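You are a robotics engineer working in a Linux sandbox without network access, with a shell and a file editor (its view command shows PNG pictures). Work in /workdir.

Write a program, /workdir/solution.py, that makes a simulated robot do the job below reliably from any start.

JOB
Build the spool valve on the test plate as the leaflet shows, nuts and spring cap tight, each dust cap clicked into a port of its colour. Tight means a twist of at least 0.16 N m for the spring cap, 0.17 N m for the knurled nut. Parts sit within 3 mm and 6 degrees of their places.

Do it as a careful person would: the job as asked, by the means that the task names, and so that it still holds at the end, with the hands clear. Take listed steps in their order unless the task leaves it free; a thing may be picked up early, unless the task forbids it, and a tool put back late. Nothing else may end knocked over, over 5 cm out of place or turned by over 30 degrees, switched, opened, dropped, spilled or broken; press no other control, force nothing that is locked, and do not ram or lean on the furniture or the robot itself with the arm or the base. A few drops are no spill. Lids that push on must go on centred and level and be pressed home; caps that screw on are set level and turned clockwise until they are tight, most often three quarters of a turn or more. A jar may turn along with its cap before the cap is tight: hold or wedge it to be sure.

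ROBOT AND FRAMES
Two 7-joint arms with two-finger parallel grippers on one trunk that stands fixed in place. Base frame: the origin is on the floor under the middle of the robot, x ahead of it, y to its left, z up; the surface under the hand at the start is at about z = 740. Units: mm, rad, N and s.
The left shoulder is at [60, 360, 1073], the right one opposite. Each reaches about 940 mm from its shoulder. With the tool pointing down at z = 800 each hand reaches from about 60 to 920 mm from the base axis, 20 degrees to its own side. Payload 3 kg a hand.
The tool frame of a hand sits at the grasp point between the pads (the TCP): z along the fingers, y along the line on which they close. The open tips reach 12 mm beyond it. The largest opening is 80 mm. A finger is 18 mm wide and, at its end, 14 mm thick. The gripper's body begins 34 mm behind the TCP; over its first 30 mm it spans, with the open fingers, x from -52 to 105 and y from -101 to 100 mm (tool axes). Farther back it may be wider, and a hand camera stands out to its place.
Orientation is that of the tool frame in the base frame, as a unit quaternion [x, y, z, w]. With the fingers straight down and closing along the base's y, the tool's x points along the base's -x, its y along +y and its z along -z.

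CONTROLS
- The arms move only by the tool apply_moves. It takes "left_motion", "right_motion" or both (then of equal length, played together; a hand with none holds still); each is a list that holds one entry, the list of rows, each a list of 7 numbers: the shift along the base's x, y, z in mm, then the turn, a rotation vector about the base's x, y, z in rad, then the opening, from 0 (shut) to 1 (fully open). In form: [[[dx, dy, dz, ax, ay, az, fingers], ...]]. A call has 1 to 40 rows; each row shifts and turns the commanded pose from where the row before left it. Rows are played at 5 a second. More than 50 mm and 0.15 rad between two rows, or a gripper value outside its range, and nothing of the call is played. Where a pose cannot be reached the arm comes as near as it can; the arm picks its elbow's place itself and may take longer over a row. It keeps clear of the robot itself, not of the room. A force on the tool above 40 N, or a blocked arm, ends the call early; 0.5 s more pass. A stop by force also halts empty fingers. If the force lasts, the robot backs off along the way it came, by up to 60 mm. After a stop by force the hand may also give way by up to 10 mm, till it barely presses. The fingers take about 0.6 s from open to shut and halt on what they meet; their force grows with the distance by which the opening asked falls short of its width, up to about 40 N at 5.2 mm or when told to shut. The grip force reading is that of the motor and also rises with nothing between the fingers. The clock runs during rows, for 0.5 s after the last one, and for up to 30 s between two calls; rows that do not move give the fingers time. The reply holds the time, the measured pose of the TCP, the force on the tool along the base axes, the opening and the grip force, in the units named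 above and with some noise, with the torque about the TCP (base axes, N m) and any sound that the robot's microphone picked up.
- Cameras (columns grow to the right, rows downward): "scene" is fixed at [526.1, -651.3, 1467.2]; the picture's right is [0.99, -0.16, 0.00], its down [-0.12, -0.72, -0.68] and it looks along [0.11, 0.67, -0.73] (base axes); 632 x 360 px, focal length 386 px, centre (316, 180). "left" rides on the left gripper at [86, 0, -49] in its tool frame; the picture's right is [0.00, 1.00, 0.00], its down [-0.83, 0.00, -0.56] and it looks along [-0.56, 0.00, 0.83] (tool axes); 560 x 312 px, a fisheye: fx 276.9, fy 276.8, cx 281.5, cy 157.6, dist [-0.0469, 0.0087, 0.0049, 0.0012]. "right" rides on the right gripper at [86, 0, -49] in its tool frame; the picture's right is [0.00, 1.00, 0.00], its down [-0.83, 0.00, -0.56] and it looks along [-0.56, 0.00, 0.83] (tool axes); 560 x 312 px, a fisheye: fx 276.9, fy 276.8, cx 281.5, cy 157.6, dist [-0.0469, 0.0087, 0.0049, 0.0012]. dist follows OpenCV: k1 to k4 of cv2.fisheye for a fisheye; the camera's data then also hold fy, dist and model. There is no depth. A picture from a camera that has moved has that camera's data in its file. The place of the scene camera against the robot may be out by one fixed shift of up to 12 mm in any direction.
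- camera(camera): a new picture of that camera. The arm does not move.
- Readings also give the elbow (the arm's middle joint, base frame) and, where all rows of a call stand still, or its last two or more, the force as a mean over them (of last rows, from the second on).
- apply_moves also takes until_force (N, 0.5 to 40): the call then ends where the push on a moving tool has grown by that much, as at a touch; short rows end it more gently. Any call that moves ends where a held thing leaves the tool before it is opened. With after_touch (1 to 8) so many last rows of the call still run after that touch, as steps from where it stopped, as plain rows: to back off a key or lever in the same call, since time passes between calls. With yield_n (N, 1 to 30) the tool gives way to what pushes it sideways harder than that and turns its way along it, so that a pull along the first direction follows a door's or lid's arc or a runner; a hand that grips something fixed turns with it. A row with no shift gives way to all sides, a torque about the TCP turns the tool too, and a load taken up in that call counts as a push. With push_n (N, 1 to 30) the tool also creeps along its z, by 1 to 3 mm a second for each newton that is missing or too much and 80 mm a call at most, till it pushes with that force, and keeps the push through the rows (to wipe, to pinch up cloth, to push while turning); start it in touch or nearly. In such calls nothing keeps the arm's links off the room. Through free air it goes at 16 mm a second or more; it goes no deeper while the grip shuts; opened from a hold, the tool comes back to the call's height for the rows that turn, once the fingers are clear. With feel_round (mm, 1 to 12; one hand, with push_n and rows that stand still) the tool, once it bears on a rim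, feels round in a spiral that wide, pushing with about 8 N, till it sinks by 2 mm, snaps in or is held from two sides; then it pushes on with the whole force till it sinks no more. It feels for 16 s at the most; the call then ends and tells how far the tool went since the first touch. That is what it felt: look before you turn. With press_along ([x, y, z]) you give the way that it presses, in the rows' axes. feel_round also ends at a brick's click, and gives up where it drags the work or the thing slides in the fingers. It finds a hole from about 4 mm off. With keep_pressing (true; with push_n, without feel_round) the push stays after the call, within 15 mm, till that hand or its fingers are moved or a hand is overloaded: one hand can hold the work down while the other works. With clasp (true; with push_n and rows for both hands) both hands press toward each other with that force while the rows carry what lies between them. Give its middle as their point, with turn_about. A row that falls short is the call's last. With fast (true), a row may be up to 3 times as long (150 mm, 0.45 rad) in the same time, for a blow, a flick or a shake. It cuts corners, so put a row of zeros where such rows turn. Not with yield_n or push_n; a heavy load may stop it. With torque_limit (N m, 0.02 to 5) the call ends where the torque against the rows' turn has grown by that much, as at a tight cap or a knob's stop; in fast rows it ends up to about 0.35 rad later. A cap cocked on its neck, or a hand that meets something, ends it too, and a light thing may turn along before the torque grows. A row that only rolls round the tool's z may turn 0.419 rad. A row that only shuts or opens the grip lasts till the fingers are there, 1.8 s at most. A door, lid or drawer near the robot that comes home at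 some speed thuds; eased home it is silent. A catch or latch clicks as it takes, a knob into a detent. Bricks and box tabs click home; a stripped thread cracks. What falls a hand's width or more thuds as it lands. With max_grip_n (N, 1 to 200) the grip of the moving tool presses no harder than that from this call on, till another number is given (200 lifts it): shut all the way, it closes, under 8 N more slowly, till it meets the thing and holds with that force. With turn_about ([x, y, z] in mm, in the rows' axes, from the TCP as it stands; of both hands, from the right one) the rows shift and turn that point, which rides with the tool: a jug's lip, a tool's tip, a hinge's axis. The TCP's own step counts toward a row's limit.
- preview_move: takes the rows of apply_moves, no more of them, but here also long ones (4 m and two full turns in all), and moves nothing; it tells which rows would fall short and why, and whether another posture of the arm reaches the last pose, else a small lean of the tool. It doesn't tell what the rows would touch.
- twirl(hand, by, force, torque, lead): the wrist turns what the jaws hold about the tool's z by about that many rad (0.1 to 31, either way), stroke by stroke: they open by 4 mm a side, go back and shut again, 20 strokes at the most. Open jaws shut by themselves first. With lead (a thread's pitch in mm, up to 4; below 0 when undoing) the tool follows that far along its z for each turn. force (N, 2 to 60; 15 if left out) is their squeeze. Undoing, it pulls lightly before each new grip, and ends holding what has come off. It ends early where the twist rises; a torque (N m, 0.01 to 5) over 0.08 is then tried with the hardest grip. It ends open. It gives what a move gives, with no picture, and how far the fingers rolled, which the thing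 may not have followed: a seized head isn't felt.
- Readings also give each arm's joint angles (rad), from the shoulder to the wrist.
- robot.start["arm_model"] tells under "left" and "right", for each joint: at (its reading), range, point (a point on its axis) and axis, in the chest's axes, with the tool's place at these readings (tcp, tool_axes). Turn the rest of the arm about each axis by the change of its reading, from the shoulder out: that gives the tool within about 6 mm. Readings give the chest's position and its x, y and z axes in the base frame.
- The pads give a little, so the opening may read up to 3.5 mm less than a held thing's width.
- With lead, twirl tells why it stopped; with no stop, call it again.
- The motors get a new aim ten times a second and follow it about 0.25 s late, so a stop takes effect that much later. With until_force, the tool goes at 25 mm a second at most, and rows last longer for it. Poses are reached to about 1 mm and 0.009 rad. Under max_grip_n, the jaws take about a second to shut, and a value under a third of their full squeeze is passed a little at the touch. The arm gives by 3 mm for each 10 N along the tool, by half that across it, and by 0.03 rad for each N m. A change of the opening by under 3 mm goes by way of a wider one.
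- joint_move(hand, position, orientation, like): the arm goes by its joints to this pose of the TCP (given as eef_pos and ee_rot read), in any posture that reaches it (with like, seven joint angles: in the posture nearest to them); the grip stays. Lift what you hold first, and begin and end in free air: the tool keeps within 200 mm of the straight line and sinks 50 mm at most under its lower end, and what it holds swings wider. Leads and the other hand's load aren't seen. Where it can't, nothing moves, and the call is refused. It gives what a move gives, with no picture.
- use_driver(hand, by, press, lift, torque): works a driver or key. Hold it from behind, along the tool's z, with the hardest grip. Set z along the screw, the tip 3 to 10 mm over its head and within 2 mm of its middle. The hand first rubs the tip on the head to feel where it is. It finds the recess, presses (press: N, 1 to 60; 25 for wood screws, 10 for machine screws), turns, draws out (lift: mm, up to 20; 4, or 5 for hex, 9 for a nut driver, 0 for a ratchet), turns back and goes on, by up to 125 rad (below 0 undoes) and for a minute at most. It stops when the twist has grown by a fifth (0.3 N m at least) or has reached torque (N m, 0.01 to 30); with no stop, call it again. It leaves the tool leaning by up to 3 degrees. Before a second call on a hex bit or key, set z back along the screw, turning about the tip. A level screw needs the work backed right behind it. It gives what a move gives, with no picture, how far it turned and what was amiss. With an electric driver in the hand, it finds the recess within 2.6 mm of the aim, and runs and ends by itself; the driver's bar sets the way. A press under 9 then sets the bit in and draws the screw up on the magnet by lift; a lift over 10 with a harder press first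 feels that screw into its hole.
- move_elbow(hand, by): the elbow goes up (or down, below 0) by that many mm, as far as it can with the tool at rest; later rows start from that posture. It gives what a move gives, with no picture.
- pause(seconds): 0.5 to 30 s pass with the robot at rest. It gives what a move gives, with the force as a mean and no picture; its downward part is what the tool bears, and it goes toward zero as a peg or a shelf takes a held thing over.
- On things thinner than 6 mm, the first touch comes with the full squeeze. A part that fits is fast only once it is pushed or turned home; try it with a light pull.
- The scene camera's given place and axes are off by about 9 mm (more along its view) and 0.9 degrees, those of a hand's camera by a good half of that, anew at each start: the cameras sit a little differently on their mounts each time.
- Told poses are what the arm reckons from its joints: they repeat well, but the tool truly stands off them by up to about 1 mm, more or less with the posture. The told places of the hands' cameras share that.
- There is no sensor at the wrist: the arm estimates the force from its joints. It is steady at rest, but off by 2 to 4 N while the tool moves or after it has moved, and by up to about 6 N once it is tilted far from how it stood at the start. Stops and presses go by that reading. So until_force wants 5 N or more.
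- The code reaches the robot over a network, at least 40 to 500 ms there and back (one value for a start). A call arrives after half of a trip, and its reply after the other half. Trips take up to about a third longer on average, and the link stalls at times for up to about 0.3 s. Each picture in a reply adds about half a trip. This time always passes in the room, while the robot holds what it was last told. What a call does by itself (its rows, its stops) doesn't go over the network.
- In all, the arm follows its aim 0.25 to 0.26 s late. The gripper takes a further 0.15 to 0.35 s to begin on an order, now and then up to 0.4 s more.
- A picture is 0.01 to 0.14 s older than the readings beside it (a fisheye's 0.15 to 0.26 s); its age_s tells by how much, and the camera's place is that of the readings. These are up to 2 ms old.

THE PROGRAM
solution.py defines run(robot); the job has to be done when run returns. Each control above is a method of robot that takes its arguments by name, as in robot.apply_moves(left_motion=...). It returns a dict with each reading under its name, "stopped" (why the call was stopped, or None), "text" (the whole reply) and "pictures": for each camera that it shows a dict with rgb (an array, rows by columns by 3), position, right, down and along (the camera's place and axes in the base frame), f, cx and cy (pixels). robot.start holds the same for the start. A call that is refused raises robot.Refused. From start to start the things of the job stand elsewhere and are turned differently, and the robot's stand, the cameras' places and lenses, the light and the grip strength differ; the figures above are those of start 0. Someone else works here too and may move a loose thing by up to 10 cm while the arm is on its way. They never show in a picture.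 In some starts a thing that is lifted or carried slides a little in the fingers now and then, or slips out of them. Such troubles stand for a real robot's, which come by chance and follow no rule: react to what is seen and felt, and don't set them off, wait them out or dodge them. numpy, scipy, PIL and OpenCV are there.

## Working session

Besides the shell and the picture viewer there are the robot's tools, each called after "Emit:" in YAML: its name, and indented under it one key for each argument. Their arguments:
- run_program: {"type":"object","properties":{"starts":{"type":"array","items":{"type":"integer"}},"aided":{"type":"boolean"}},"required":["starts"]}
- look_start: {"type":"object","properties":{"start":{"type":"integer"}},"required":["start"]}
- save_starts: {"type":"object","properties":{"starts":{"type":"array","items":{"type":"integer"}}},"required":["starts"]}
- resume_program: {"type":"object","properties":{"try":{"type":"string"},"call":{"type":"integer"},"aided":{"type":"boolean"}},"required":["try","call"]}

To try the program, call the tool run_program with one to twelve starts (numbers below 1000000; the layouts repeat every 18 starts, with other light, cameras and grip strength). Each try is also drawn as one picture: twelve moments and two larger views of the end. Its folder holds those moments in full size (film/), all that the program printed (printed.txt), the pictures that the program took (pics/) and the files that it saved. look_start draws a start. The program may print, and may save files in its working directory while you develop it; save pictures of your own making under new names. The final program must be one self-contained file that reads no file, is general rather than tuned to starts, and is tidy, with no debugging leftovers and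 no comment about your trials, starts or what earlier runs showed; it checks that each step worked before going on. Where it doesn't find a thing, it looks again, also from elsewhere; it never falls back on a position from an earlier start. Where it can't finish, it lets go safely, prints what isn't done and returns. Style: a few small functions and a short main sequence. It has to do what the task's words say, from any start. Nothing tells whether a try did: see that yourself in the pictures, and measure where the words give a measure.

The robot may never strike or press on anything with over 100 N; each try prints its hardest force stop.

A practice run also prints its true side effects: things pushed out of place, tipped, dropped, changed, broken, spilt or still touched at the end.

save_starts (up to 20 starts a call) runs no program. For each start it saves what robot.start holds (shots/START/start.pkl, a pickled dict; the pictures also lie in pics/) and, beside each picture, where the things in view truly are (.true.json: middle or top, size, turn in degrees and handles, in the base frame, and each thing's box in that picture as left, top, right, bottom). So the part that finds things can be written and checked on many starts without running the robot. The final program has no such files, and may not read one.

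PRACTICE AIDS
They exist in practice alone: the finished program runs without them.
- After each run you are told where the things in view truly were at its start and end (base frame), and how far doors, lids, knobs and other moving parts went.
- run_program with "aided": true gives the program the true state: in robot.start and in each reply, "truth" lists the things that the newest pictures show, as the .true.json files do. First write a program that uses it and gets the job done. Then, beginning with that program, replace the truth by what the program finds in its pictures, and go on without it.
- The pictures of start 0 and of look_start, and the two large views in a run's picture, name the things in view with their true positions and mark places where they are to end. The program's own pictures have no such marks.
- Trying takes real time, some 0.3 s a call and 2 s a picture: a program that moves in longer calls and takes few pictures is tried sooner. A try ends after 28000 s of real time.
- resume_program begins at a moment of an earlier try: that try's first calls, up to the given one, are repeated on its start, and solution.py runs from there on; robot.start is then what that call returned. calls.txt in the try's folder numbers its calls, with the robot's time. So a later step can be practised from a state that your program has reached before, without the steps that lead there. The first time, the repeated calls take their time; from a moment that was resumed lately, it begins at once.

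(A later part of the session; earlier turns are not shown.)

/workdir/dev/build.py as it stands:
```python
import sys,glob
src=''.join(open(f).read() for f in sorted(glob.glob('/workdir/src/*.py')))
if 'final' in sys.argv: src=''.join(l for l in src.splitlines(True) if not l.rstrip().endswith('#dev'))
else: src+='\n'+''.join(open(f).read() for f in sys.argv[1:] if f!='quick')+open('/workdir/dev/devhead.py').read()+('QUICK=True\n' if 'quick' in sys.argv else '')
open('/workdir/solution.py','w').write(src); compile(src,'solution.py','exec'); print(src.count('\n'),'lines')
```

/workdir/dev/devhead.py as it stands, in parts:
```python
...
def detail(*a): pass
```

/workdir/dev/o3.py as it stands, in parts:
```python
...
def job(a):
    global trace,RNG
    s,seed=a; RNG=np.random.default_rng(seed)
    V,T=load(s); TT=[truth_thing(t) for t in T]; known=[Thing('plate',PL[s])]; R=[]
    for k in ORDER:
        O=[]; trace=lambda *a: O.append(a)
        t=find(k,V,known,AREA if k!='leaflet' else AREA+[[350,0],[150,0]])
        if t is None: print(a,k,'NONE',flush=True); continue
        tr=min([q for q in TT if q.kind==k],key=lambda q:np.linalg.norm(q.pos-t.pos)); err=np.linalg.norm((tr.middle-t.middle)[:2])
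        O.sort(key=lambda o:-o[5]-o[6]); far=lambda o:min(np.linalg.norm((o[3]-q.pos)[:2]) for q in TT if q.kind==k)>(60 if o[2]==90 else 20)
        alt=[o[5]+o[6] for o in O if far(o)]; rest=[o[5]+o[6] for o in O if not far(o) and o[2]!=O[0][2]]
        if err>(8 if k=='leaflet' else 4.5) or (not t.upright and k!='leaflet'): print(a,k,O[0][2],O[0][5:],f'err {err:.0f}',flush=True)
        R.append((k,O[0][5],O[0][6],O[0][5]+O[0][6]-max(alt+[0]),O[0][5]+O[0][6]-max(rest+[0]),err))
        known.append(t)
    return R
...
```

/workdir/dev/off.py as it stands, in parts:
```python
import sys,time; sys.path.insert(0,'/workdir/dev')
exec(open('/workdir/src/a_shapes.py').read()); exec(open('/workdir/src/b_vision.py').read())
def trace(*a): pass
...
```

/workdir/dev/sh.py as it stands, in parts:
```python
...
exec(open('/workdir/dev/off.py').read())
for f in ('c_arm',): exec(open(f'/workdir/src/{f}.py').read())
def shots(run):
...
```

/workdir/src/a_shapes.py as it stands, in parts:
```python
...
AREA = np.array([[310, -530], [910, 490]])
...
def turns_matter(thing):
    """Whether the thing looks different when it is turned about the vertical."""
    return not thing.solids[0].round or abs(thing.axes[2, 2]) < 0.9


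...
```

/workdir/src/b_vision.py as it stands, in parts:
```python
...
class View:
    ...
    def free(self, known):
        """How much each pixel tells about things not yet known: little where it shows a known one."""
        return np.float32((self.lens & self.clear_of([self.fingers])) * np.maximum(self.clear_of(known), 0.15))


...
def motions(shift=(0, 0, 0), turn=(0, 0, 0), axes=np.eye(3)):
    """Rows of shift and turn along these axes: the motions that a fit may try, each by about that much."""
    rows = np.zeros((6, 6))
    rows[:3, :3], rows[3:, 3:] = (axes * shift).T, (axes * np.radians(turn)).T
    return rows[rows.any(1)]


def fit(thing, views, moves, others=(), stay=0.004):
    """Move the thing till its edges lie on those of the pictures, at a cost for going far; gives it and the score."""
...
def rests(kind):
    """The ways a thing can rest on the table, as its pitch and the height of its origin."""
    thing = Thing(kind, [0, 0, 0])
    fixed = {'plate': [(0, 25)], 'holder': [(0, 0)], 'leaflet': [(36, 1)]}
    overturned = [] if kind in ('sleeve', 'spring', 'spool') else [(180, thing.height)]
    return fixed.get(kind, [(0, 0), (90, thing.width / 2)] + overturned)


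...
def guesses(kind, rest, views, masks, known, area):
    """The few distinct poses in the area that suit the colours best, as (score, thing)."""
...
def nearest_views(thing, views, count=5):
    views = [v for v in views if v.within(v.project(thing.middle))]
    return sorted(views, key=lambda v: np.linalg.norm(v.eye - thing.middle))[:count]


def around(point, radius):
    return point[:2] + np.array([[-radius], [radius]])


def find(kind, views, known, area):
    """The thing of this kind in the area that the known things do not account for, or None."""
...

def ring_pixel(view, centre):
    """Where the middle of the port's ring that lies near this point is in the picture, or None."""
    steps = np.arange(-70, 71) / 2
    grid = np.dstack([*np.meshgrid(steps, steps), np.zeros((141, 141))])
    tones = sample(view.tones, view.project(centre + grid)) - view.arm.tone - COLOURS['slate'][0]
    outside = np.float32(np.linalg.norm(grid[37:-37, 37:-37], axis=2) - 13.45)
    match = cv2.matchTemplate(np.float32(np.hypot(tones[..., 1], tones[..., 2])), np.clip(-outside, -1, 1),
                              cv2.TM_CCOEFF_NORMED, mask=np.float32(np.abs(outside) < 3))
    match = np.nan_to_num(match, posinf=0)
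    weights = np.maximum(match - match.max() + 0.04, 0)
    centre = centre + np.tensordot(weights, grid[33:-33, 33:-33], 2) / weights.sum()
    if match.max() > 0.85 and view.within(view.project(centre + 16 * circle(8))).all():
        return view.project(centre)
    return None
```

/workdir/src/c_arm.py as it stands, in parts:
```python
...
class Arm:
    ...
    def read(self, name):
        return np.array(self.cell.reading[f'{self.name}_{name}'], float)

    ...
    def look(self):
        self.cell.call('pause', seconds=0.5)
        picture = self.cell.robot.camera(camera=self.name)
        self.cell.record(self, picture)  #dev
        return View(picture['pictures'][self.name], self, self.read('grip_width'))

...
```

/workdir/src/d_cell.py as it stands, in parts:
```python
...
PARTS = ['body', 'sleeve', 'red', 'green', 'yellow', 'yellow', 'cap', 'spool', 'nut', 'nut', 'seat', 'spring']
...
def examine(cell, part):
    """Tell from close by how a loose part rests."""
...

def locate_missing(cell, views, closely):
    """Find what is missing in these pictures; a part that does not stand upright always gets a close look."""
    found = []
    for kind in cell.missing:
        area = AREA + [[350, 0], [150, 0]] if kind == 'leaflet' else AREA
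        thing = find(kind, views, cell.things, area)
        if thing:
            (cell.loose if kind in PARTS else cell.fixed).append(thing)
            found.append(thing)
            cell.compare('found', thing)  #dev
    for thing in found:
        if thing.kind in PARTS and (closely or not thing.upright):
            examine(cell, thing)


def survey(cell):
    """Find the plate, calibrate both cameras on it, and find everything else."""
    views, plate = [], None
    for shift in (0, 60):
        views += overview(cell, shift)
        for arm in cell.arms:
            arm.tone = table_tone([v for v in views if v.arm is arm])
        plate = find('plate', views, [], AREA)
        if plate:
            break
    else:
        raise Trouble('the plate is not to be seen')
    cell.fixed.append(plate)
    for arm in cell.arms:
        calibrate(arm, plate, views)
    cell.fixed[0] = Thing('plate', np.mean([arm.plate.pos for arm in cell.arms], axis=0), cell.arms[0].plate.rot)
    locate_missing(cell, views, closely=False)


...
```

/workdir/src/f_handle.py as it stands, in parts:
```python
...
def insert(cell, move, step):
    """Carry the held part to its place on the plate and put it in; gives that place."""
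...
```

```bash
cd /workdir && python3 - <<'EOF'
def sub(f, a, b, n=1):
    p=f'/workdir/src/{f}.py'; s=open(p).read(); assert s.count(a)>=1, (f,a); assert n!=1 or s.count(a)==1,(f,a); open(p,'w').write(s.replace(a,b))
s=open('/workdir/src/b_vision.py').read()
i=s.index('def around'); j=s.index('def ring_pixel')
s=s[:i]+'''def find(kind, views, known):
    """The thing of this kind that the known things do not account for, or None; and whether it plainly stands upright."""
    masks, found = [view.free(known) for view in views], [(0.55, None)]
    area = AREA + [[350, 0], [150, 0]] if kind == 'leaflet' else AREA
    for view in views:
        view.cache.clear()
    for rest in rests(kind):
        options = guesses(kind, rest, views, masks, known, area)
        if kind in ('plate', 'leaflet'):
            detail('   option', kind, rest[0], options[0][1].pos, round(options[0][1].yaw), round(options[0][0], 2), 0)  #dev
            return options[0][1] if options[0][0] > 0.45 else None, True
        for colour, guess in options:
            if colour > max(0.25, 0.7 * options[0][0]):
                moves = motions([2, 2, 0], [0, 0, 5 if rest[0] == 90 else 2 * turns_matter(guess)])
                thing, edges = fit(guess, nearest_views(guess, views), moves, known, 0)
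                found.append((colour + edges, thing))
                detail('   option', kind, rest[0], thing.pos, round(thing.yaw), round(colour, 2), round(edges, 2))  #dev
        score, best = max(found, key=lambda pair: pair[0])
        if score > 0.8:
            area = best.middle[:2] + np.array([[-45], [45]])
    return best, all(thing and thing.upright for rival, thing in found if rival > score - 0.1)


'''+s[j:]
open('/workdir/src/b_vision.py','w').write(s)
s=open('/workdir/src/d_cell.py').read()
i=s.index('def locate_missing'); j=s.index('def survey')
s=s[:i]+'''def locate_missing(cell, views, closely):
    """Find what is missing in these pictures; a part that does not plainly stand upright always gets a close look."""
    doubtful = []
    for kind in cell.missing:
        thing, plain = find(kind, views, cell.things)
        if thing:
            (cell.loose if kind in PARTS else cell.fixed).append(thing)
            doubtful += [thing] * (kind in PARTS and (closely or not plain))
            cell.compare('found', thing, plain)  #dev
    for part in doubtful:
        examine(cell, part)


'''+s[j:]
s=s.replace("plate = find('plate', views, [], AREA)","plate, _ = find('plate', views, [])")
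open('/workdir/src/d_cell.py','w').write(s)
EOF
sed -i "s/t=find(k,V,known,AREA if k!='leaflet' else AREA+\[\[350,0\],\[150,0\]\])/t,plain=find(k,V,known)/" dev/o3.py
python3 dev/build.py && cd /tmp && python3 -c "
import sys; sys.path.insert(0,'/workdir'); import solution"
```

```text
1279 lines
```

Emit:
run_program:
  starts: [0,1,3,4,5,6,7,8,13]
  aided: true

```text
start 0: the program ran to its end; ended at 1052 s after 501 calls; force stops 0; side effects: none; picture: runs/018_start0/film.png
truly, at the start (base frame, mm): valve body middle [733.0, 188.0, 779.0], turned 119.0 degrees; bronze sleeve middle [547.0, 187.0, 784.0], turned 90.0 degrees; passed spool middle [635.0, 191.0, 790.0], turned -74.0 degrees; spring seat middle [765.0, 2.0, 750.0], turned 171.0 degrees; coil spring middle [463.0, -40.0, 753.0], turned -114.0 degrees; spring cap middle [717.0, -289.0, 775.0], turned -52.0 degrees; knurled nut middle [647.0, -223.0, 748.0], turned 160.0 degrees; knurled nut middle [461.0, -223.0, 748.0], turned 9.0 degrees; red dust cap middle [686.0, -380.0, 751.0], turned -99.0 degrees; yellow dust cap middle [724.0, -87.0, 751.0], turned -162.0 degrees; yellow dust cap middle [728.0, -226.0, 751.0], turned 34.0 degrees; green dust cap middle [649.0, -286.0, 751.0], turned -171.0 degrees; plug holder middle [561.0, -305.0, 750.0], turned -90.0 degrees; leaflet middle [934.0, 65.0, 873.0], turned -80.0 degrees
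truly, at the end (base frame, mm): valve body middle [651.0, -30.0, 804.0], turned 90.0 degrees; bronze sleeve middle [651.0, -30.0, 809.0], turned 68.0 degrees; spring seat middle [652.0, -30.0, 868.0], turned -136.0 degrees; coil spring middle [651.0, -30.0, 883.0], turned -122.0 degrees; spring cap middle [651.0, -30.0, 868.0], turned -29.0 degrees; knurled nut middle [651.0, 28.0, 783.0], turned 151.0 degrees; knurled nut middle [651.0, -88.0, 783.0], turned -134.0 degrees; red dust cap middle [581.0, 45.0, 767.0], turned -54.0 degrees; yellow dust cap middle [581.0, -55.0, 767.0], turned 120.0 degrees; yellow dust cap middle [581.0, -5.0, 767.0], turned 93.0 degrees; green dust cap middle [581.0, -105.0, 767.0], turned -148.0 degrees; plug holder middle [561.0, -305.0, 750.0], turned -90.0 degrees
The valve is built.

start 1: the program ran to its end; ended at 1110 s after 515 calls; force stops 0; side effects: none; picture: runs/018_start1/film.png
truly, at the start (base frame, mm): valve body middle [741.0, 303.0, 779.0], turned -55.0 degrees; bronze sleeve middle [681.0, 172.0, 784.0], turned 171.0 degrees; passed spool middle [487.0, 309.0, 790.0], turned -115.0 degrees; spring seat middle [773.0, 137.0, 750.0], turned -170.0 degrees; coil spring middle [557.0, 359.0, 753.0], turned -40.0 degrees; spring cap middle [703.0, -149.0, 775.0], turned -166.0 degrees; knurled nut middle [752.0, -22.0, 748.0], turned -160.0 degrees; knurled nut middle [387.0, -133.0, 748.0], turned -140.0 degrees; red dust cap middle [631.0, -336.0, 751.0], turned -180.0 degrees; yellow dust cap middle [462.0, 113.0, 751.0], turned -88.0 degrees; yellow dust cap middle [733.0, -297.0, 751.0], turned -90.0 degrees; green dust cap middle [590.0, -127.0, 751.0], turned -81.0 degrees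; plug holder middle [561.0, -255.0, 750.0], turned -90.0 degrees; leaflet middle [919.0, -51.0, 873.0], turned -88.0 degrees
truly, at the end (base frame, mm): valve body middle [651.0, 20.0, 804.0], turned -90.0 degrees; spring cap middle [651.0, 20.0, 868.0], turned -151.0 degrees; knurled nut middle [651.0, 78.0, 783.0], turned -107.0 degrees; knurled nut middle [651.0, -38.0, 783.0], turned -132.0 degrees; red dust cap middle [581.0, 95.0, 767.0], turned -113.0 degrees; yellow dust cap middle [581.0, 45.0, 767.0], turned -72.0 degrees; yellow dust cap middle [581.0, -5.0, 767.0], turned -85.0 degrees; green dust cap middle [581.0, -55.0, 767.0], turned -73.0 degrees; plug holder middle [561.0, -255.0, 750.0], turned -90.0 degrees
The valve is built.

start 3: the program ran to its end; ended at 1239 s after 545 calls; force stops 0; side effects: none; picture: runs/018_start3/film.png
truly, at the start (base frame, mm): valve body middle [591.0, 190.0, 779.0], turned 30.0 degrees; bronze sleeve middle [770.0, 164.0, 784.0], turned 68.0 degrees; passed spool middle [484.0, 228.0, 790.0], turned -60.0 degrees; spring seat middle [780.0, -1.0, 750.0], turned -128.0 degrees; coil spring middle [734.0, 311.0, 753.0], turned 116.0 degrees; spring cap middle [766.0, -351.0, 775.0], turned -121.0 degrees; knurled nut middle [632.0, -300.0, 748.0], turned -150.0 degrees; knurled nut middle [428.0, -175.0, 748.0], turned -82.0 degrees; red dust cap middle [755.0, -219.0, 751.0], turned -122.0 degrees; yellow dust cap middle [707.0, -65.0, 751.0], turned 99.0 degrees; yellow dust cap middle [490.0, -345.0, 751.0], turned 161.0 degrees; green dust cap middle [709.0, 9.0, 751.0], turned -127.0 degrees; plug holder middle [561.0, -255.0, 750.0], turned -90.0 degrees
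truly, at the end (base frame, mm): valve body middle [651.0, 20.0, 804.0], turned 90.0 degrees; bronze sleeve middle [651.0, 20.0, 809.0], turned 53.0 degrees; spring seat middle [651.0, 20.0, 868.0], turned -158.0 degrees; coil spring middle [651.0, 19.0, 883.0], turned 93.0 degrees; spring cap middle [651.0, 20.0, 868.0], turned -91.0 degrees; knurled nut middle [651.0, 78.0, 783.0], turned -84.0 degrees; knurled nut middle [651.0, -38.0, 783.0], turned 117.0 degrees; red dust cap middle [581.0, 95.0, 767.0], turned -92.0 degrees; yellow dust cap middle [581.0, -5.0, 767.0], turned -111.0 degrees; yellow dust cap middle [581.0, 45.0, 767.0], turned -110.0 degrees; green dust cap middle [581.0, -55.0, 767.0], turned 130.0 degrees; plug holder middle [561.0, -255.0, 750.0], turned -90.0 degrees
The valve is built.

start 4: the program ran to its end; ended at 1257 s after 625 calls; force stops 0; side effects: none; picture: runs/018_start4/film.png
truly, at the start (base frame, mm): valve body middle [822.0, -30.0, 779.0], turned -83.0 degrees; bronze sleeve middle [654.0, 164.0, 784.0], turned -4.0 degrees; passed spool middle [725.0, 168.0, 790.0], turned -115.0 degrees; spring seat middle [812.0, 257.0, 750.0], turned 38.0 degrees; coil spring middle [567.0, 21.0, 753.0], turned -30.0 degrees; spring cap middle [805.0, -389.0, 775.0], turned -128.0 degrees; knurled nut middle [514.0, -335.0, 748.0], turned -87.0 degrees; knurled nut middle [577.0, -90.0, 748.0], turned -33.0 degrees; red dust cap middle [760.0, -123.0, 751.0], turned 176.0 degrees; yellow dust cap middle [587.0, 80.0, 751.0], turned 110.0 degrees; yellow dust cap middle [674.0, -274.0, 751.0], turned -179.0 degrees; green dust cap middle [823.0, -284.0, 751.0], turned -149.0 degrees; plug holder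 middle [611.0, -305.0, 750.0], turned -90.0 degrees
truly, at the end (base frame, mm): valve body middle [702.0, -29.0, 804.0], turned -90.0 degrees; spring cap middle [702.0, -29.0, 868.0], turned -98.0 degrees; knurled nut middle [701.0, 28.0, 783.0], turned -51.0 degrees; knurled nut middle [701.0, -88.0, 783.0], turned -133.0 degrees; red dust cap middle [631.0, 45.0, 767.0], turned -85.0 degrees; yellow dust cap middle [631.0, -55.0, 767.0], turned 39.0 degrees; yellow dust cap middle [631.0, -5.0, 767.0], turned -67.0 degrees; green dust cap middle [631.0, -105.0, 767.0], turned -126.0 degrees; plug holder middle [611.0, -305.0, 750.0], turned -90.0 degrees
Mishap: the fingers did not shut on the nut.
Mishap: the right arm did not get to [700. -30. 919.]: stopped in row 3 (right hand): the held thing left the tool; the commanded pose is now the measured one.
The valve is built.

start 5: the program ran to its end; ended at 794 s after 391 calls; force stops 0; side effects: none; picture: runs/018_start5/film.png
truly, at the start (base frame, mm): valve body middle [475.0, 217.0, 779.0], turned 143.0 degrees; bronze sleeve middle [765.0, 59.0, 784.0], turned -172.0 degrees; passed spool middle [653.0, 240.0, 790.0], turned -79.0 degrees; spring seat middle [772.0, 120.0, 750.0], turned 30.0 degrees; coil spring middle [848.0, 58.0, 753.0], turned 158.0 degrees; spring cap middle [811.0, -9.0, 775.0], turned 148.0 degrees; knurled nut middle [860.0, -151.0, 748.0], turned 170.0 degrees; knurled nut middle [502.0, -314.0, 748.0], turned 119.0 degrees; red dust cap middle [799.0, -290.0, 751.0], turned 113.0 degrees; yellow dust cap middle [740.0, -193.0, 751.0], turned -106.0 degrees; yellow dust cap middle [530.0, -402.0, 751.0], turned -33.0 degrees; green dust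 cap middle [658.0, -446.0, 751.0], turned 148.0 degrees; plug holder middle [611.0, -305.0, 750.0], turned -90.0 degrees
truly, at the end (base frame, mm): valve body middle [701.0, -30.0, 804.0], turned 90.0 degrees; bronze sleeve middle [768.0, 10.0, 754.0], turned 178.0 degrees; passed spool middle [653.0, 240.0, 790.0], turned -79.0 degrees; spring seat middle [772.0, 120.0, 750.0], turned 30.0 degrees; coil spring middle [848.0, 58.0, 753.0], turned 158.0 degrees; spring cap middle [789.0, -106.0, 775.0], turned 133.0 degrees; knurled nut middle [701.0, -88.0, 783.0], turned -140.0 degrees; knurled nut middle [701.0, 28.0, 783.0], turned 158.0 degrees; red dust cap middle [799.0, -290.0, 751.0], turned 113.0 degrees; yellow dust cap middle [740.0, -193.0, 751.0], turned -106.0 degrees; yellow dust cap middle [530.0, -402.0, 751.0], turned -33.0 degrees; green dust cap middle [658.0, -446.0, 751.0], turned 148.0 degrees; plug holder middle [611.0, -305.0, 750.0], turned -90.0 degrees
Mishap: the cap is not where it was.
Mishap: the left arm did not get to [ 400  430 1060]: stopped in row 3 (left hand): the arm was blocked (forearm on something outside); the commanded pose is now the measured one.
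Mishap: the sleeve is not where it was.
Mishap: there is no way to take the sleeve.
Mishap: there is no way to take the sleeve.
Mishap: there is no way to take the sleeve.
Mishap: there is no way to take the sleeve.
Mishap: there is no way to take the sleeve.
Stopped, as the sleeve could not be put in. Not done: sleeve, spool, seat, spring, cap, red, yellow, yellow, green.

start 6: the program ran to its end; ended at 903 s after 444 calls; force stops 0; side effects: none; picture: runs/018_start6/film.png
truly, at the start (base frame, mm): valve body middle [737.0, 297.0, 779.0], turned 81.0 degrees; bronze sleeve middle [652.0, 115.0, 784.0], turned 71.0 degrees; passed spool middle [651.0, 337.0, 790.0], turned -93.0 degrees; spring seat middle [584.0, 172.0, 750.0], turned 85.0 degrees; coil spring middle [495.0, -23.0, 753.0], turned 27.0 degrees; spring cap middle [772.0, -150.0, 775.0], turned -10.0 degrees; knurled nut middle [836.0, -207.0, 748.0], turned -35.0 degrees; knurled nut middle [498.0, -324.0, 748.0], turned 85.0 degrees; red dust cap middle [825.0, -133.0, 751.0], turned -8.0 degrees; yellow dust cap middle [834.0, -13.0, 751.0], turned 73.0 degrees; yellow dust cap middle [744.0, -243.0, 751.0], turned -10.0 degrees; green dust cap middle [613.0, -146.0, 751.0], turned -44.0 degrees; plug holder middle [611.0, -305.0, 750.0], turned -90.0 degrees
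truly, at the end (base frame, mm): valve body middle [701.0, -30.0, 804.0], turned 90.0 degrees; bronze sleeve middle [701.0, -30.0, 809.0], turned 64.0 degrees; passed spool middle [640.0, 286.0, 751.0], turned -154.0 degrees; spring seat middle [584.0, 172.0, 750.0], turned 85.0 degrees; coil spring middle [495.0, -23.0, 753.0], turned 27.0 degrees; spring cap middle [772.0, -150.0, 775.0], turned -10.0 degrees; knurled nut middle [701.0, -88.0, 783.0], turned 49.0 degrees; knurled nut middle [701.0, 28.0, 783.0], turned 121.0 degrees; red dust cap middle [825.0, -133.0, 751.0], turned -8.0 degrees; yellow dust cap middle [834.0, -13.0, 751.0], turned 73.0 degrees; yellow dust cap middle [744.0, -243.0, 751.0], turned -10.0 degrees; green dust cap middle [613.0, -146.0, 751.0], turned -44.0 degrees; plug holder middle [611.0, -305.0, 750.0], turned -90.0 degrees; leaflet middle [967.0, 43.0, 873.0], turned -88.0 degrees
Mishap: the left arm did not get to [702. -30. 975.]: stopped in row 11 (left hand): the held thing left the tool; the commanded pose is now the measured one.
Mishap: the left arm did not get to [657. 271. 834.]: stopped in row 12 (left hand): the arm was blocked (forearm on something outside); the commanded pose is now the measured one.
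Mishap: the spool is not where it was.
Mishap: the right arm did not get to [ 400 -430 1060]: stopped in row 6 (left hand): the arm was blocked (forearm on something outside); the commanded pose is now the measured one.
Mishap: the right arm did not get to [ 400 -430 1060]: stopped in row 3 (left hand): the arm was blocked; the commanded pose is now the measured one.
Mishap: the right arm did not get to [ 400 -430 1060]: stopped in row 3 (left hand): the arm was blocked; the commanded pose is now the measured one.
Stopped, as the spool could not be put in. Not done: spool, seat, spring, cap, red, yellow, yellow, green.

start 7: the program ran to its end; ended at 1181 s after 569 calls; force stops 0; side effects: none; picture: runs/018_start7/film.png
truly, at the start (base frame, mm): valve body middle [715.0, 339.0, 779.0], turned 20.0 degrees; bronze sleeve middle [660.0, 98.0, 784.0], turned -116.0 degrees; passed spool middle [627.0, 176.0, 790.0], turned -122.0 degrees; spring seat middle [532.0, -150.0, 750.0], turned 93.0 degrees; coil spring middle [478.0, -40.0, 753.0], turned 63.0 degrees; spring cap middle [707.0, -271.0, 775.0], turned -105.0 degrees; knurled nut middle [805.0, -55.0, 748.0], turned -27.0 degrees; knurled nut middle [774.0, -334.0, 748.0], turned -34.0 degrees; red dust cap middle [785.0, -392.0, 751.0], turned 115.0 degrees; yellow dust cap middle [704.0, -477.0, 751.0], turned 82.0 degrees; yellow dust cap middle [752.0, -125.0, 751.0], turned -169.0 degrees; green dust cap middle [797.0, -269.0, 751.0], turned -31.0 degrees; plug holder middle [611.0, -355.0, 750.0], turned -90.0 degrees
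truly, at the end (base frame, mm): valve body middle [701.0, -79.0, 804.0], turned -90.0 degrees; bronze sleeve middle [701.0, -79.0, 809.0], turned -122.0 degrees; passed spool middle [701.0, -79.0, 815.0], turned -137.0 degrees; spring seat middle [701.0, -79.0, 868.0], turned 101.0 degrees; coil spring middle [701.0, -80.0, 883.0], turned 56.0 degrees; spring cap middle [701.0, -79.0, 868.0], turned -83.0 degrees; knurled nut middle [701.0, -138.0, 783.0], turned -145.0 degrees; knurled nut middle [701.0, -22.0, 783.0], turned -52.0 degrees; red dust cap middle [631.0, -5.0, 767.0], turned 160.0 degrees; yellow dust cap middle [631.0, -55.0, 767.0], turned 165.0 degrees; yellow dust cap middle [631.0, -105.0, 767.0], turned -109.0 degrees; green dust cap middle [631.0, -155.0, 767.0], turned -8.0 degrees; plug holder middle [611.0, -355.0, 750.0], turned -90.0 degrees
The valve is built.

start 8: the program ran to its end; ended at 1239 s after 668 calls; force stops 0; side effects: none; picture: runs/018_start8/film.png
truly, at the start (base frame, mm): valve body middle [815.0, 353.0, 779.0], turned 142.0 degrees; bronze sleeve middle [552.0, 366.0, 784.0], turned -111.0 degrees; passed spool middle [629.0, 409.0, 790.0], turned -127.0 degrees; spring seat middle [548.0, 112.0, 750.0], turned -107.0 degrees; coil spring middle [578.0, 256.0, 753.0], turned -170.0 degrees; spring cap middle [806.0, 139.0, 775.0], turned -130.0 degrees; knurled nut middle [500.0, -164.0, 748.0], turned 103.0 degrees; knurled nut middle [759.0, -154.0, 748.0], turned -51.0 degrees; red dust cap middle [640.0, -225.0, 751.0], turned 171.0 degrees; yellow dust cap middle [837.0, -28.0, 751.0], turned -18.0 degrees; yellow dust cap middle [545.0, -186.0, 751.0], turned -71.0 degrees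; green dust cap middle [700.0, -70.0, 751.0], turned 71.0 degrees; plug holder middle [611.0, -105.0, 750.0], turned -90.0 degrees
truly, at the end (base frame, mm): valve body middle [701.0, 169.0, 804.0], turned 90.0 degrees; spring cap middle [701.0, 169.0, 868.0], turned -130.0 degrees; knurled nut middle [701.0, 228.0, 783.0], turned -128.0 degrees; knurled nut middle [701.0, 112.0, 783.0], turned -24.0 degrees; red dust cap middle [631.0, 245.0, 767.0], turned -167.0 degrees; yellow dust cap middle [631.0, 145.0, 767.0], turned 4.0 degrees; yellow dust cap middle [631.0, 195.0, 767.0], turned -51.0 degrees; green dust cap middle [631.0, 95.0, 767.0], turned 79.0 degrees
Mishap: the left arm did not get to [701. 170. 951.]: stopped in row 10 (left hand): the held thing left the tool; the commanded pose is now the measured one.
The valve is built.

start 13: the program ran to its end; ended at 1009 s after 554 calls; force stops 0; side effects: none; picture: runs/018_start13/film.png
truly, at the start (base frame, mm): valve body middle [629.0, 11.0, 779.0], turned -89.0 degrees; bronze sleeve middle [723.0, 96.0, 784.0], turned -31.0 degrees; passed spool middle [759.0, 242.0, 790.0], turned -96.0 degrees; spring seat middle [870.0, 271.0, 750.0], turned 127.0 degrees; coil spring middle [675.0, 216.0, 753.0], turned -79.0 degrees; spring cap middle [864.0, -237.0, 775.0], turned 61.0 degrees; knurled nut middle [571.0, -176.0, 748.0], turned 107.0 degrees; knurled nut middle [844.0, -112.0, 748.0], turned 45.0 degrees; red dust cap middle [592.0, -459.0, 751.0], turned -121.0 degrees; yellow dust cap middle [766.0, -233.0, 750.0], turned 139.0 degrees; yellow dust cap middle [561.0, -259.0, 751.0], turned 105.0 degrees; green dust cap middle [805.0, -167.0,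 751.0], turned -28.0 degrees; plug holder middle [714.0, -359.0, 750.0], turned -118.0 degrees
truly, at the end (base frame, mm): valve body middle [752.0, -80.0, 804.0], turned 90.0 degrees; bronze sleeve middle [751.0, -80.0, 809.0], turned -20.0 degrees; passed spool middle [751.0, -80.0, 815.0], turned -103.0 degrees; spring seat middle [917.0, 172.0, 750.0], turned 89.0 degrees; coil spring middle [675.0, 216.0, 753.0], turned -79.0 degrees; spring cap middle [491.0, 32.0, 775.0], turned 125.0 degrees; knurled nut middle [751.0, -22.0, 783.0], turned 123.0 degrees; knurled nut middle [751.0, -138.0, 783.0], turned -86.0 degrees; red dust cap middle [592.0, -459.0, 751.0], turned -121.0 degrees; yellow dust cap middle [462.0, -210.0, 750.0], turned -135.0 degrees; yellow dust cap middle [561.0, -259.0, 751.0], turned 105.0 degrees; green dust cap middle [805.0, -167.0, 751.0], turned -28.0 degrees; plug holder middle [714.0, -359.0, 750.0], turned -118.0 degrees
Mishap: the right arm did not get to [752. -79. 875.]: stopped in row 6 (right hand): the held thing left the tool; the commanded pose is now the measured one.
Mishap: the left arm did not get to [752. -79. 902.]: stopped in row 12 (left hand): the held thing left the tool; the commanded pose is now the measured one.
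solution.py:1270: RuntimeWarning: invalid value encountered in arccos
  trace(f"[{len(STATE['shots']) - 1}]", tag, thing.kind, thing.pos, f'yaw {thing.yaw:.1f} tilt {np.degrees(np.arccos(min(1, thing.axes[2, 2]))):.1f}', note, *more)
Mishap: there is no way to take the seat.
Mishap: there is no way to take the seat.
Mishap: there is no way to take the seat.
Mishap: there is no way to take the seat.
Mishap: there is no way to take the seat.
Stopped, as the seat could not be put in. Not done: seat, spring, cap, red, yellow, yellow, green.
```

```bash
cd /workdir && python3 dev/ins.py '018_start*' | cut -c1-420
```

```text
== 018_start0 grip 39-40 12 placed 1052s/1603/61 #501 end 259 MB
== 018_start1 grip 39-39 12 placed 1110s/1682/63 #515 end 256 MB
   737 seat L y-22 p0 > y-75: (e0.55 c0.90 d0,0,0.0) f5.71 FEEL+ f0.32 (e0.49 c0.91 d0,0,-0.6)
   783 spring L y-45 p0 > y-75: (e0.37 c0.52 d1,-0,0.0) f0.29 (e0.42 c0.80 d0,0,-3.3)
== 018_start3 grip 40-41 12 placed 1239s/1840/76 #545 end 256 MB
   85 aside green L y0 p0 > y-90: (e0.67 c0.88 d-1,-0,0.0)
   765 sleeve L y-60 p0 > y-75: (e0.57 c0.57 d-1,-0,0.0) f73.74 FEEL+ f-0.56 (e0.64 c0.16 d0,0,0.0)
   1104 yellow R y30 p-15 > y120: (e0.61 c0.99 d0,0,0.0) slide-1.5 f-1.34 snap (e0.61 c0.99 d0,0,0.8)
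   1144 yellow R y0 p-15 > y150: (e0.65 c0.93 d1,1,0.0) slide-1.5 f5.21 FEEL+ snap f-2.69 (e0.63 c0.99 d0,0,0.4)
== 018_start4 grip 28-35 12 placed 1256s/1958/98 #625 end 256 MB
   377 nut R y45 p0 > y100: (e0.56 c0.73 d0,-1,0.0) TROUBLE the fingers did not shut on the nut found nut
   737 spool L y-60 p0 > y-75: (e0.35 c0.78 d-1,1,0.0) f42.57 FEEL+ f-0.33 (e0.46 c0.98 d0,0,-1.6)
   814 spring R y22 p0 > y75: (e0.32 c0.93 d2,1,0.0) TROUBLE the right arm did not get to [700. -30. 919.]: stopped in row 3 (right hand): the held thing left the  found spring
   896 spring R y22 p0 > y75: (e0.29 c0.77 d1,2,0.0) f7.94 FEEL+ f-0.36 (e0.39 c0.69 d0,0,-3.4)
== 018_start5 grip 39-39 3 placed 794s/1229/54 #391 end 254 MB
   121 aside nut R y30 p15 > y90: (e0.56 c0.63 d1,-0,0.0)
   160 aside cap R y52 p33 > y75: (e0.12 c0.01 d4,-3,0.0) TROUBLE the cap is not where it was HARD found cap HARD TROUBLE the left arm did not get to [ 400  430 1060]: stopped in row 3 (left hand): the arm was blocked (forea HARD
   714 sleeve L y-68 p0 > y-75: (e0.20 c0.22 d-1,-2,0.0) TROUBLE the sleeve is not where it was found sleeve TROUBLE there is no way to take the sleeve TROUBLE there is no way to take the sleeve TROUBLE there is no way to take the sleeve TROUBLE there is no way to take the sleeve TROUBLE there is no way to take the sleeve
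== 018_start6 grip 21-22 4 placed 903s/1314/57 #444 end 264 MB
   134 aside nut R y-8 p15 > y75: (e0.55 c0.63 d-0,0,0.0)
   711 spool L y-45 p0 > y-75: (e0.40 c0.68 d-0,1,0.0) thud TROUBLE the left arm did not get to [702. -30. 975.]: stopped in row 11 (left hand): the held thing left the t found spool HARD TROUBLE the left arm did not get to [657. 271. 834.]: stopped in row 12 (left hand): the arm was blocked (fore HARD
   839 aside spool L y-64 p0 > y-45: (e0.28 c0.10 d-1,-1,0.0) TROUBLE the spool is not where it was HARD found spool HARD TROUBLE the right arm did not get to [ 400 -430 1060]: stopped in row 6 (left hand): the arm was blocked (fore HARD
   892 aside spool L y-70 p0 > y-45: HARD TROUBLE the right arm did not get to [ 400 -430 1060]: stopped in row 3 (left hand): the arm was blocked; the  HARD
   896 aside spool L y-70 p0 > y-45: HARD TROUBLE the right arm did not get to [ 400 -430 1060]: stopped in row 3 (left hand): the arm was blocked; the  HARD HARD
== 018_start7 grip 36-37 12 placed 1181s/1785/70 #569 end 254 MB
   80 aside nut R y22 p15 > y75: (e0.53 c0.69 d-1,1,0.0)
   142 aside yellow R y0 p0 > y90: (e0.68 c0.93 d-0,0,0.0)
   725 sleeve R y82 p0 > y75: (e0.52 c0.62 d-1,-0,0.0) f46.42 FEEL+ f0.11 (e0.63 c0.38 d0,0,-0.4)
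   765 spool L y-60 p0 > y-75: (e0.42 c0.81 d-0,-0,0.0) f17.85 FEEL+ f0.06 (e0.51 c0.98 d0,0,-1.5)
== 018_start8 grip 22-23 12 placed 1239s/1927/68 #668 end 255 MB
   77 aside nut R y60 p0 > y105: (e0.56 c0.71 d-0,-0,0.0)
   184 nut L y-75 p0 > y-80: (e0.54 c0.71 d-1,0,0.0) f0.62 T!22 (e0.70 c0.03 d0,0,0.5)
   624 sleeve L y-30 p0 > y-60: (e0.57 c0.70 d-1,2,0.0) thud TROUBLE the left arm did not get to [701. 170. 951.]: stopped in row 10 (left hand): the held thing left the t found sleeve
   704 aside sleeve L y-116 p0 > y-135: (e0.52 c0.15 d0,-0,0.0)
   734 aside sleeve L y-135 p-50 > y-60: (e0.49 c0.42 d2,-2,0.0)
   859 seat L y-30 p0 > y-60: (e0.54 c0.90 d-0,-0,0.0) f1.11 (e0.55 c0.86 d0,0,3.5) (e0.43 c0.81 d0,0,1.4)
== 018_start13 grip 38-39 5 placed 1009s/1542/71 #554 end 253 MB
   140 aside nut R y45 p15 > y75: (e0.54 c0.70 d0,0,0.0)
   173 aside cap R y30 p25 > y90: (e0.35 c0.93 d-1,-1,0.0)
   206 aside yellow R y49 p0 > y135: (e0.62 c0.86 d0,0,0.0)
   239 body R y91 p0 > y90: (e0.56 c0.47 d-1,-1,0.0) TROUBLE the right arm did not get to [752. -79. 875.]: stopped in row 6 (right hand): the held thing left the  found body
   914 seat L y-15 p25 > y-60: (e0.59 c0.86 d-1,0,0.0) thud TROUBLE the left arm did not get to [752. -79. 902.]: stopped in row 12 (left hand): the held thing left the t found seat TROUBLE there is no way to take the seat TROUBLE there is no way to take the seat TROUBLE there is no way to take the seat TROUBLE there is no way to take the seat TROUBLE there is no way to take the seat
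```

```bash
cd /workdir && grep -h -B4 -A1 "left the tool'\|blocked" runs/018_start{4,5,6,8,13}/log.txt | grep -v TROUBLE | cut -c1-250 | head -70
```

```text
825s/1296/70 #383    sighting spring [2.36 1.17 0.  ] edges 0.32 colour 0.93
825s/1296/70 #383 [61] above spring [569.12  21.93 740.24] yaw 34.9 tilt 0.0 err [2.12 0.93 0.09] tilt 0 yaw -30.0
830s/1302/70 #387 [62] close spring [569.28  21.57 739.72] yaw 34.9 tilt 0.0 err [ 2.28  0.57 -0.43] tilt 0 yaw -30.0
835s/1307/70 #392 shut [-0.25  0.72 22.18] 19.5 35.2
838s/1311/70 #395   >  {} r [569.6  22.3 853.8] F [0.1, -0.9, 1.1] T 0.19 w 0.00 ['stopped in row 3 (right hand): the held thing left the tool']
--
155s/306/37 #93   >  {'until_force': 6} r [489.9 -30.  760. ] F [2.1, -0.4, 0.5] T 0.21 w 23.60 ['stopped in row 9 (right hand): FORCE']
160s/313/39 #97 ASIDE cap [811.96  -9.44 740.  ] up True right y52 p33 > y75 p33 at [ 490. -150.  740.] cost 3.3
167s/321/39 #101    sighting cap [ 3.81 -2.96  0.  ] edges 0.12 colour 0.01
202s/372/39 #134   >  {} l [ 535.7  387.6 1030.3] F [0.5, 1.1, 1.9] T 0.08 w 80.00 ['the left forearm leant on something, up to 54 N', 'hardest press of base, trunk or arm so far: 36 N', 'stopped in row 8 (left hand): the arm was blocked']
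202s/373/40 #134 [38] found cap [ 789.66 -106.56  740.  ] yaw -21.8 tilt 0.0 err [ 0.66 -0.56 -1.  ] tilt 0 yaw 133.0 True
205s/375/40 #135   >  {} l [ 533.9  387.  1029.8] F [1.2, 1.1, 1.3] T 0.01 w 80.00 ['the left forearm leant on something, up to 32 N', 'hardest press of base, trunk or arm so far: 36 N', 'stopped in row 3 (left hand): the arm was blocked (forearm on 
206s/376/40 #136   > pause {} r [ 533.1 -400.9 1031.9] F [0.4, 0.6, -1.2] T -0.06 w 51.60 ['hardest press of base, trunk or arm so far: 36 N']
--
718s/1075/49 #301    sighting spool [-0.16  0.66  0.  ] edges 0.40 colour 0.68
718s/1075/50 #301 [42] above spool [650.37 337.2  740.78] yaw 99.6 tilt 0.0 err [-0.63  0.2   0.28] tilt 0 yaw -93.0
727s/1085/50 #309 [43] close spool [650.55 337.14 740.56] yaw 99.6 tilt 0.0 err [-0.45  0.14  0.06] tilt 0 yaw -93.0
732s/1090/50 #314 shut [  0.51   0.63 100.74] 21.8 21.6
737s/1098/50 #317   >  {} l [690.8  43.  975.8] F [2.5, 0.5, -1.3] T -0.11 w 0.00 ['heard: thud', 'stopped in row 11 (left hand): the held thing left the tool']
821s/1210/54 #380 [65] found spool [675.75 224.55 751.  ] yaw 116.2 tilt 90.0 err [ 13.86 -17.06   0.  ] tilt 90 yaw -154.0 False
836s/1226/54 #387   >  {} l [654.8 269.5 835.7] F [0.1, 1.4, -0.6] T 0.07 w 30.90 ['the left forearm leant on something, up to 17 N', 'stopped in row 12 (left hand): the arm was blocked (forearm on something outside)']
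839s/1231/54 #391 ASIDE spool [675.75 224.55 751.  ] up False left y-64 p0 > y-45 p0 at [ 525. -185.  751.] cost 1.5
844s/1237/54 #395    sighting spool [-0.8  -0.55  0.  ] edges 0.28 colour 0.10
885s/1289/55 #428   >  {} l [706.8 336.1 997.2] F [-0.3, -1.1, -2.0] T 0.16 w 30.90 ['the left forearm leant on something, up to 78 N', 'stopped in row 3 (left hand): the arm was blocked']
885s/1291/56 #428 [82] found spool [652.19 241.31 751.  ] yaw 110.4 tilt 90.0 err [-5.07  1.7   0.  ] tilt 90 yaw -154.0 False
889s/1294/56 #429   >  {} r [ 593.5 -389.3 1022.6] F [1.1, -2.0, -0.4] T -0.02 w 32.80 ['the left forearm leant on something, up to 64 N', 'stopped in row 6 (left hand): the arm was blocked (forearm on something outside)']
890s/1295/56 #430   > pause {} r [ 594.1 -385.7 1023.4] F [1.5, 0.6, -1.1] T -0.05 w 32.80 ['the left forearm leant on something, up to 12 N']
892s/1300/56 #433 ASIDE spool [652.19 241.31 751.  ] up False left y-70 p0 > y-45 p0 at [ 525. -185.  751.] cost 1.6
893s/1301/56 #434   >  {} r [ 590.8 -390.6 1024.1] F [0.1, -2.0, -0.6] T -0.01 w 32.80 ['the left forearm leant on something, up to 78 N', 'stopped in row 3 (left hand): the arm was blocked']
895s/1302/56 #435   > pause {} r [ 592.6 -386.5 1023.2] F [1.8, 0.5, -1.3] T 0.00 w 32.80 ['the left forearm leant on something, up to 13 N']
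896s/1307/57 #438 ASIDE spool [652.19 241.31 751.  ] up False left y-70 p0 > y-45 p0 at [ 525. -185.  751.] cost 5.4
898s/1308/57 #439   >  {} r [ 589.1 -391.2 1024.1] F [1.7, -3.1, 0.3] T -0.06 w 32.80 ['the left forearm leant on something, up to 59 N', 'stopped in row 3 (left hand): the arm was blocked']
899s/1309/57 #440   > pause {} r [ 590.5 -386.9 1023.4] F [0.4, -0.2, -0.5] T -0.01 w 32.80 ['the left forearm leant on something, up to 5 N']
903s/1314/57 #444   >  {} l [ 693.4  334.4 1004.2] F [0.7, 0.3, 0.5] T -0.10 w 30.90 ['the left forearm leant on something, up to 82 N', 'stopped in row 3 (left hand): the arm was blocked']
903s/1314/57 #444 end 264 MB
--
631s/1003/44 #272    sighting sleeve [-0.66  1.62  0.  ] edges 0.57 colour 0.70
631s/1003/44 #272 [35] above sleeve [551.27 366.1  739.36] yaw 25.3 tilt 0.0 err [-0.73  0.1  -0.89] tilt 0 yaw -111.0
640s/1013/44 #280 [36] close sleeve [551.38 366.09 739.11] yaw 25.3 tilt 0.0 err [-0.62  0.09 -1.14] tilt 0 yaw -111.0
645s/1019/44 #285 shut [ 0.09 -0.83 88.89] 27.5 21.5
650s/1025/44 #288   >  {} l [701.  169.  959.2] F [0.5, 1.9, -0.6] T 0.23 w 0.00 ['heard: thud', 'stopped in row 10 (left hand): the held thing left the tool']
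--
246s/434/49 #160    sighting body [-1.2  -1.35  0.  ] edges 0.56 colour 0.47
246s/434/49 #160 [35] above body [628.96  11.05 740.16] yaw -179.4 tilt 0.0 err [-0.04  0.05 -0.09] tilt 0 yaw -89.0
254s/444/49 #168 [36] close body [628.79  11.71 739.86] yaw -179.4 tilt 0.0 err [-0.21  0.71 -0.39] tilt 0 yaw -89.0
259s/450/49 #173 shut [ 0.04 -0.2  60.44] 43.9 38.8
263s/456/49 #176   >  {} r [752.  -80.  876.2] F [-0.8, 0.7, 0.7] T 0.01 w 0.00 ['stopped in row 6 (right hand): the held thing left the tool']
--
919s/1398/64 #474    sighting seat [-0.62  0.    0.  ] edges 0.59 colour 0.86
919s/1398/64 #474 [72] above seat [871.45 272.68 740.47] yaw -86.1 tilt 0.0 err [ 1.45  1.68 -0.28] tilt 0 yaw 127.0
926s/1408/64 #481 [73] close seat [871.14 272.82 741.03] yaw -86.1 tilt 0.0 err [1.14 1.82 0.28] tilt 0 yaw 127.0
931s/1413/64 #486 shut [ 6.53  0.35 14.79] 27.7 38.9
936s/1423/64 #489   >  {} l [751.6 -80.6 902.2] F [0.8, 1.7, -0.4] T -0.20 w 0.00 ['heard: thud', 'stopped in row 12 (left hand): the held thing left the tool']
```

View /workdir/runs/018_start6/film.png

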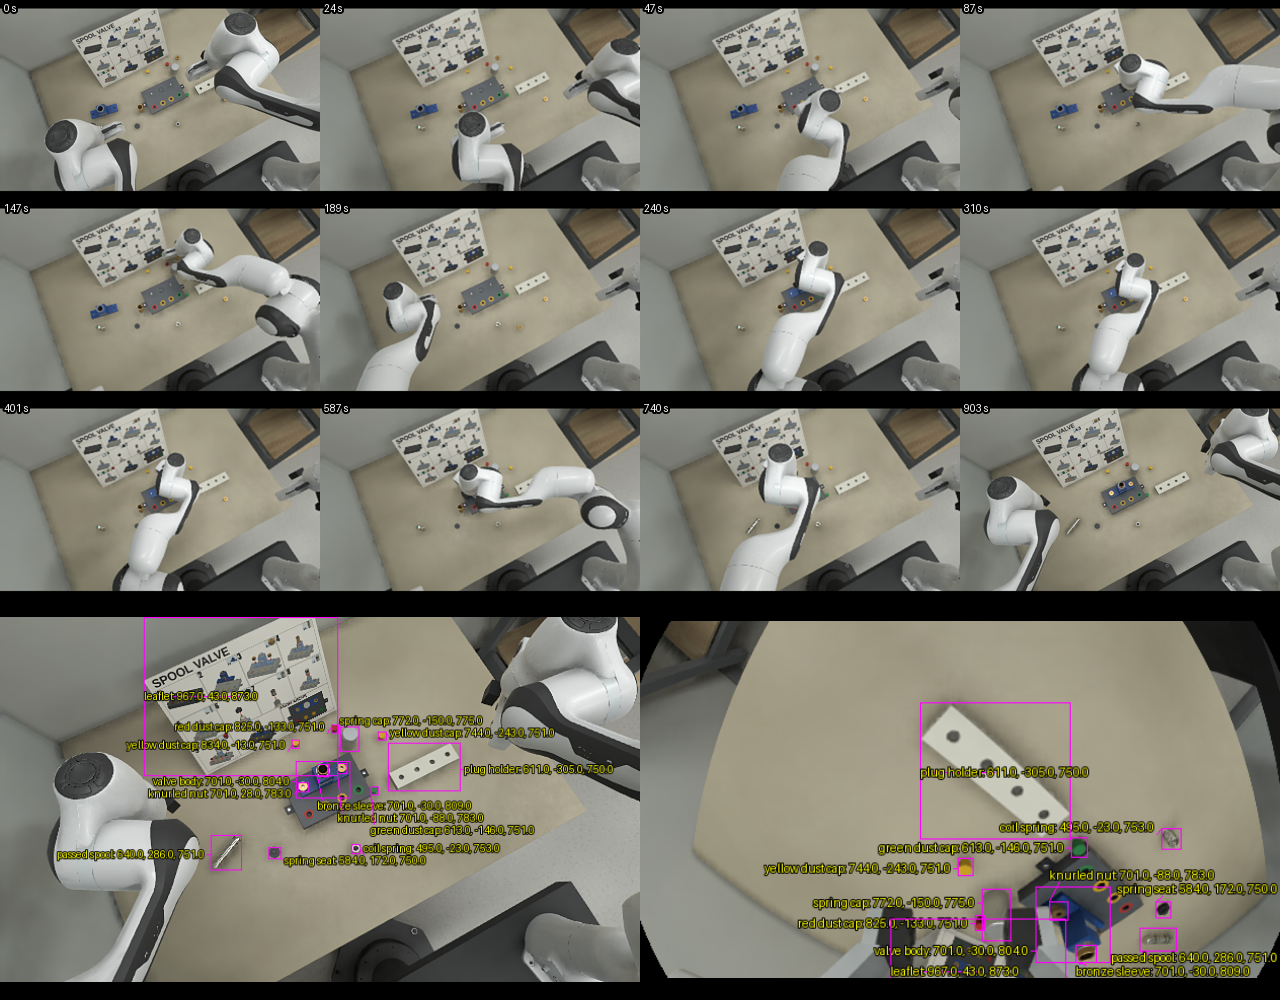

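```bash
cd /workdir && grep -h " found " runs/018_start{4,5,6,8,13}/log.txt | awk -F's/' '$1>100' | cut -c1-170; sed -n '120,137p' runs/018_start5/calls.txt | cut -c1-200; ls runs/018_start5 runs/018_start5/film; ls runs/018_start5/pics | head -5; cat runs/018_start5/pics/$(ls runs/018_start5/pics | grep json | head -1) | head -c 600
```

```text
433s/720/51 #211 [41] found nut [ 541.82 -260.73  740.  ] yaw -157.3 tilt 0.0 err [-0.18 -0.73  0.  ] tilt 0 yaw -115.0 True
879s/1366/73 #430 [74] found spring [559.9   19.83 740.  ] yaw -151.5 tilt 0.0 err [-0.1   0.83 -0.15] tilt 0 yaw -23.0 True
202s/373/40 #134 [38] found cap [ 789.66 -106.56  740.  ] yaw -21.8 tilt 0.0 err [ 0.66 -0.56 -1.  ] tilt 0 yaw 133.0 True
759s/1176/52 #361 [65] found sleeve [766.75 -33.05 753.8 ] yaw 87.8 tilt 90.0 err [ 0.42  0.67 -0.2 ] tilt 90 yaw 178.0 False
821s/1210/54 #380 [65] found spool [675.75 224.55 751.  ] yaw 116.2 tilt 90.0 err [ 13.86 -17.06   0.  ] tilt 90 yaw -154.0 False
885s/1291/56 #428 [82] found spool [652.19 241.31 751.  ] yaw 110.4 tilt 90.0 err [-5.07  1.7   0.  ] tilt 90 yaw -154.0 False
688s/1084/47 #323 [48] found sleeve [655.87 392.15 753.8 ] yaw -116.0 tilt 90.0 err [-1.3  -0.17 -0.2 ] tilt 90 yaw -26.0 False
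300s/515/54 #211 [48] found body [656.03 -62.43 817.5 ] yaw -109.7 tilt 180.0 err [ 1.03  4.57 -8.25] tilt 90 yaw -88.0 False
972s/1480/66 #524 [85] found seat [912.49 170.46 758.5 ] yaw 160.4 tilt nan err [-4.51 -1.54 -0.75] tilt 0 yaw 89.0 False
120 188.2 s pause
121 188.2 s camera
122 189.3 s pause
123 189.4 s camera
124 192.2 s apply_moves
125 193.3 s pause
126 193.4 s camera
127 194.5 s pause
128 194.5 s camera
129 198.1 s apply_moves
130 199.2 s pause
131 199.2 s camera
132 200.3 s pause
133 200.4 s camera
134 202.5 s apply_moves
135 205.1 s apply_moves
136 206.2 s pause
137 206.3 s camera
runs/018_start5:
calls.txt
film
film.png
log.txt
pics
printed.txt
shots.pkl
solution.py

runs/018_start5/film:
00_0s.png
01_23s.png
02_52s.png
03_115s.png
04_151s.png
05_187s.png
06_239s.png
07_300s.png
08_376s.png
09_505s.png
10_648s.png
11_794s.png
000_left.json
000_left.png
000_right.json
000_right.png
000_scene.json
{"position": [444.7, 191.1, 1103.0], "right": [-0.0006, 1.0, 0.001], "down": [0.8269, 0.0, 0.5623], "along": [0.5623, 0.0012, -0.8269], "f": 276.9, "cx": 281.5, "cy": 157.6, "fy": 276.8, "dist": [-0.0469, 0.0087, 0.0049, 0.0012], "model": "fisheye", "age_s": 0.19}
```

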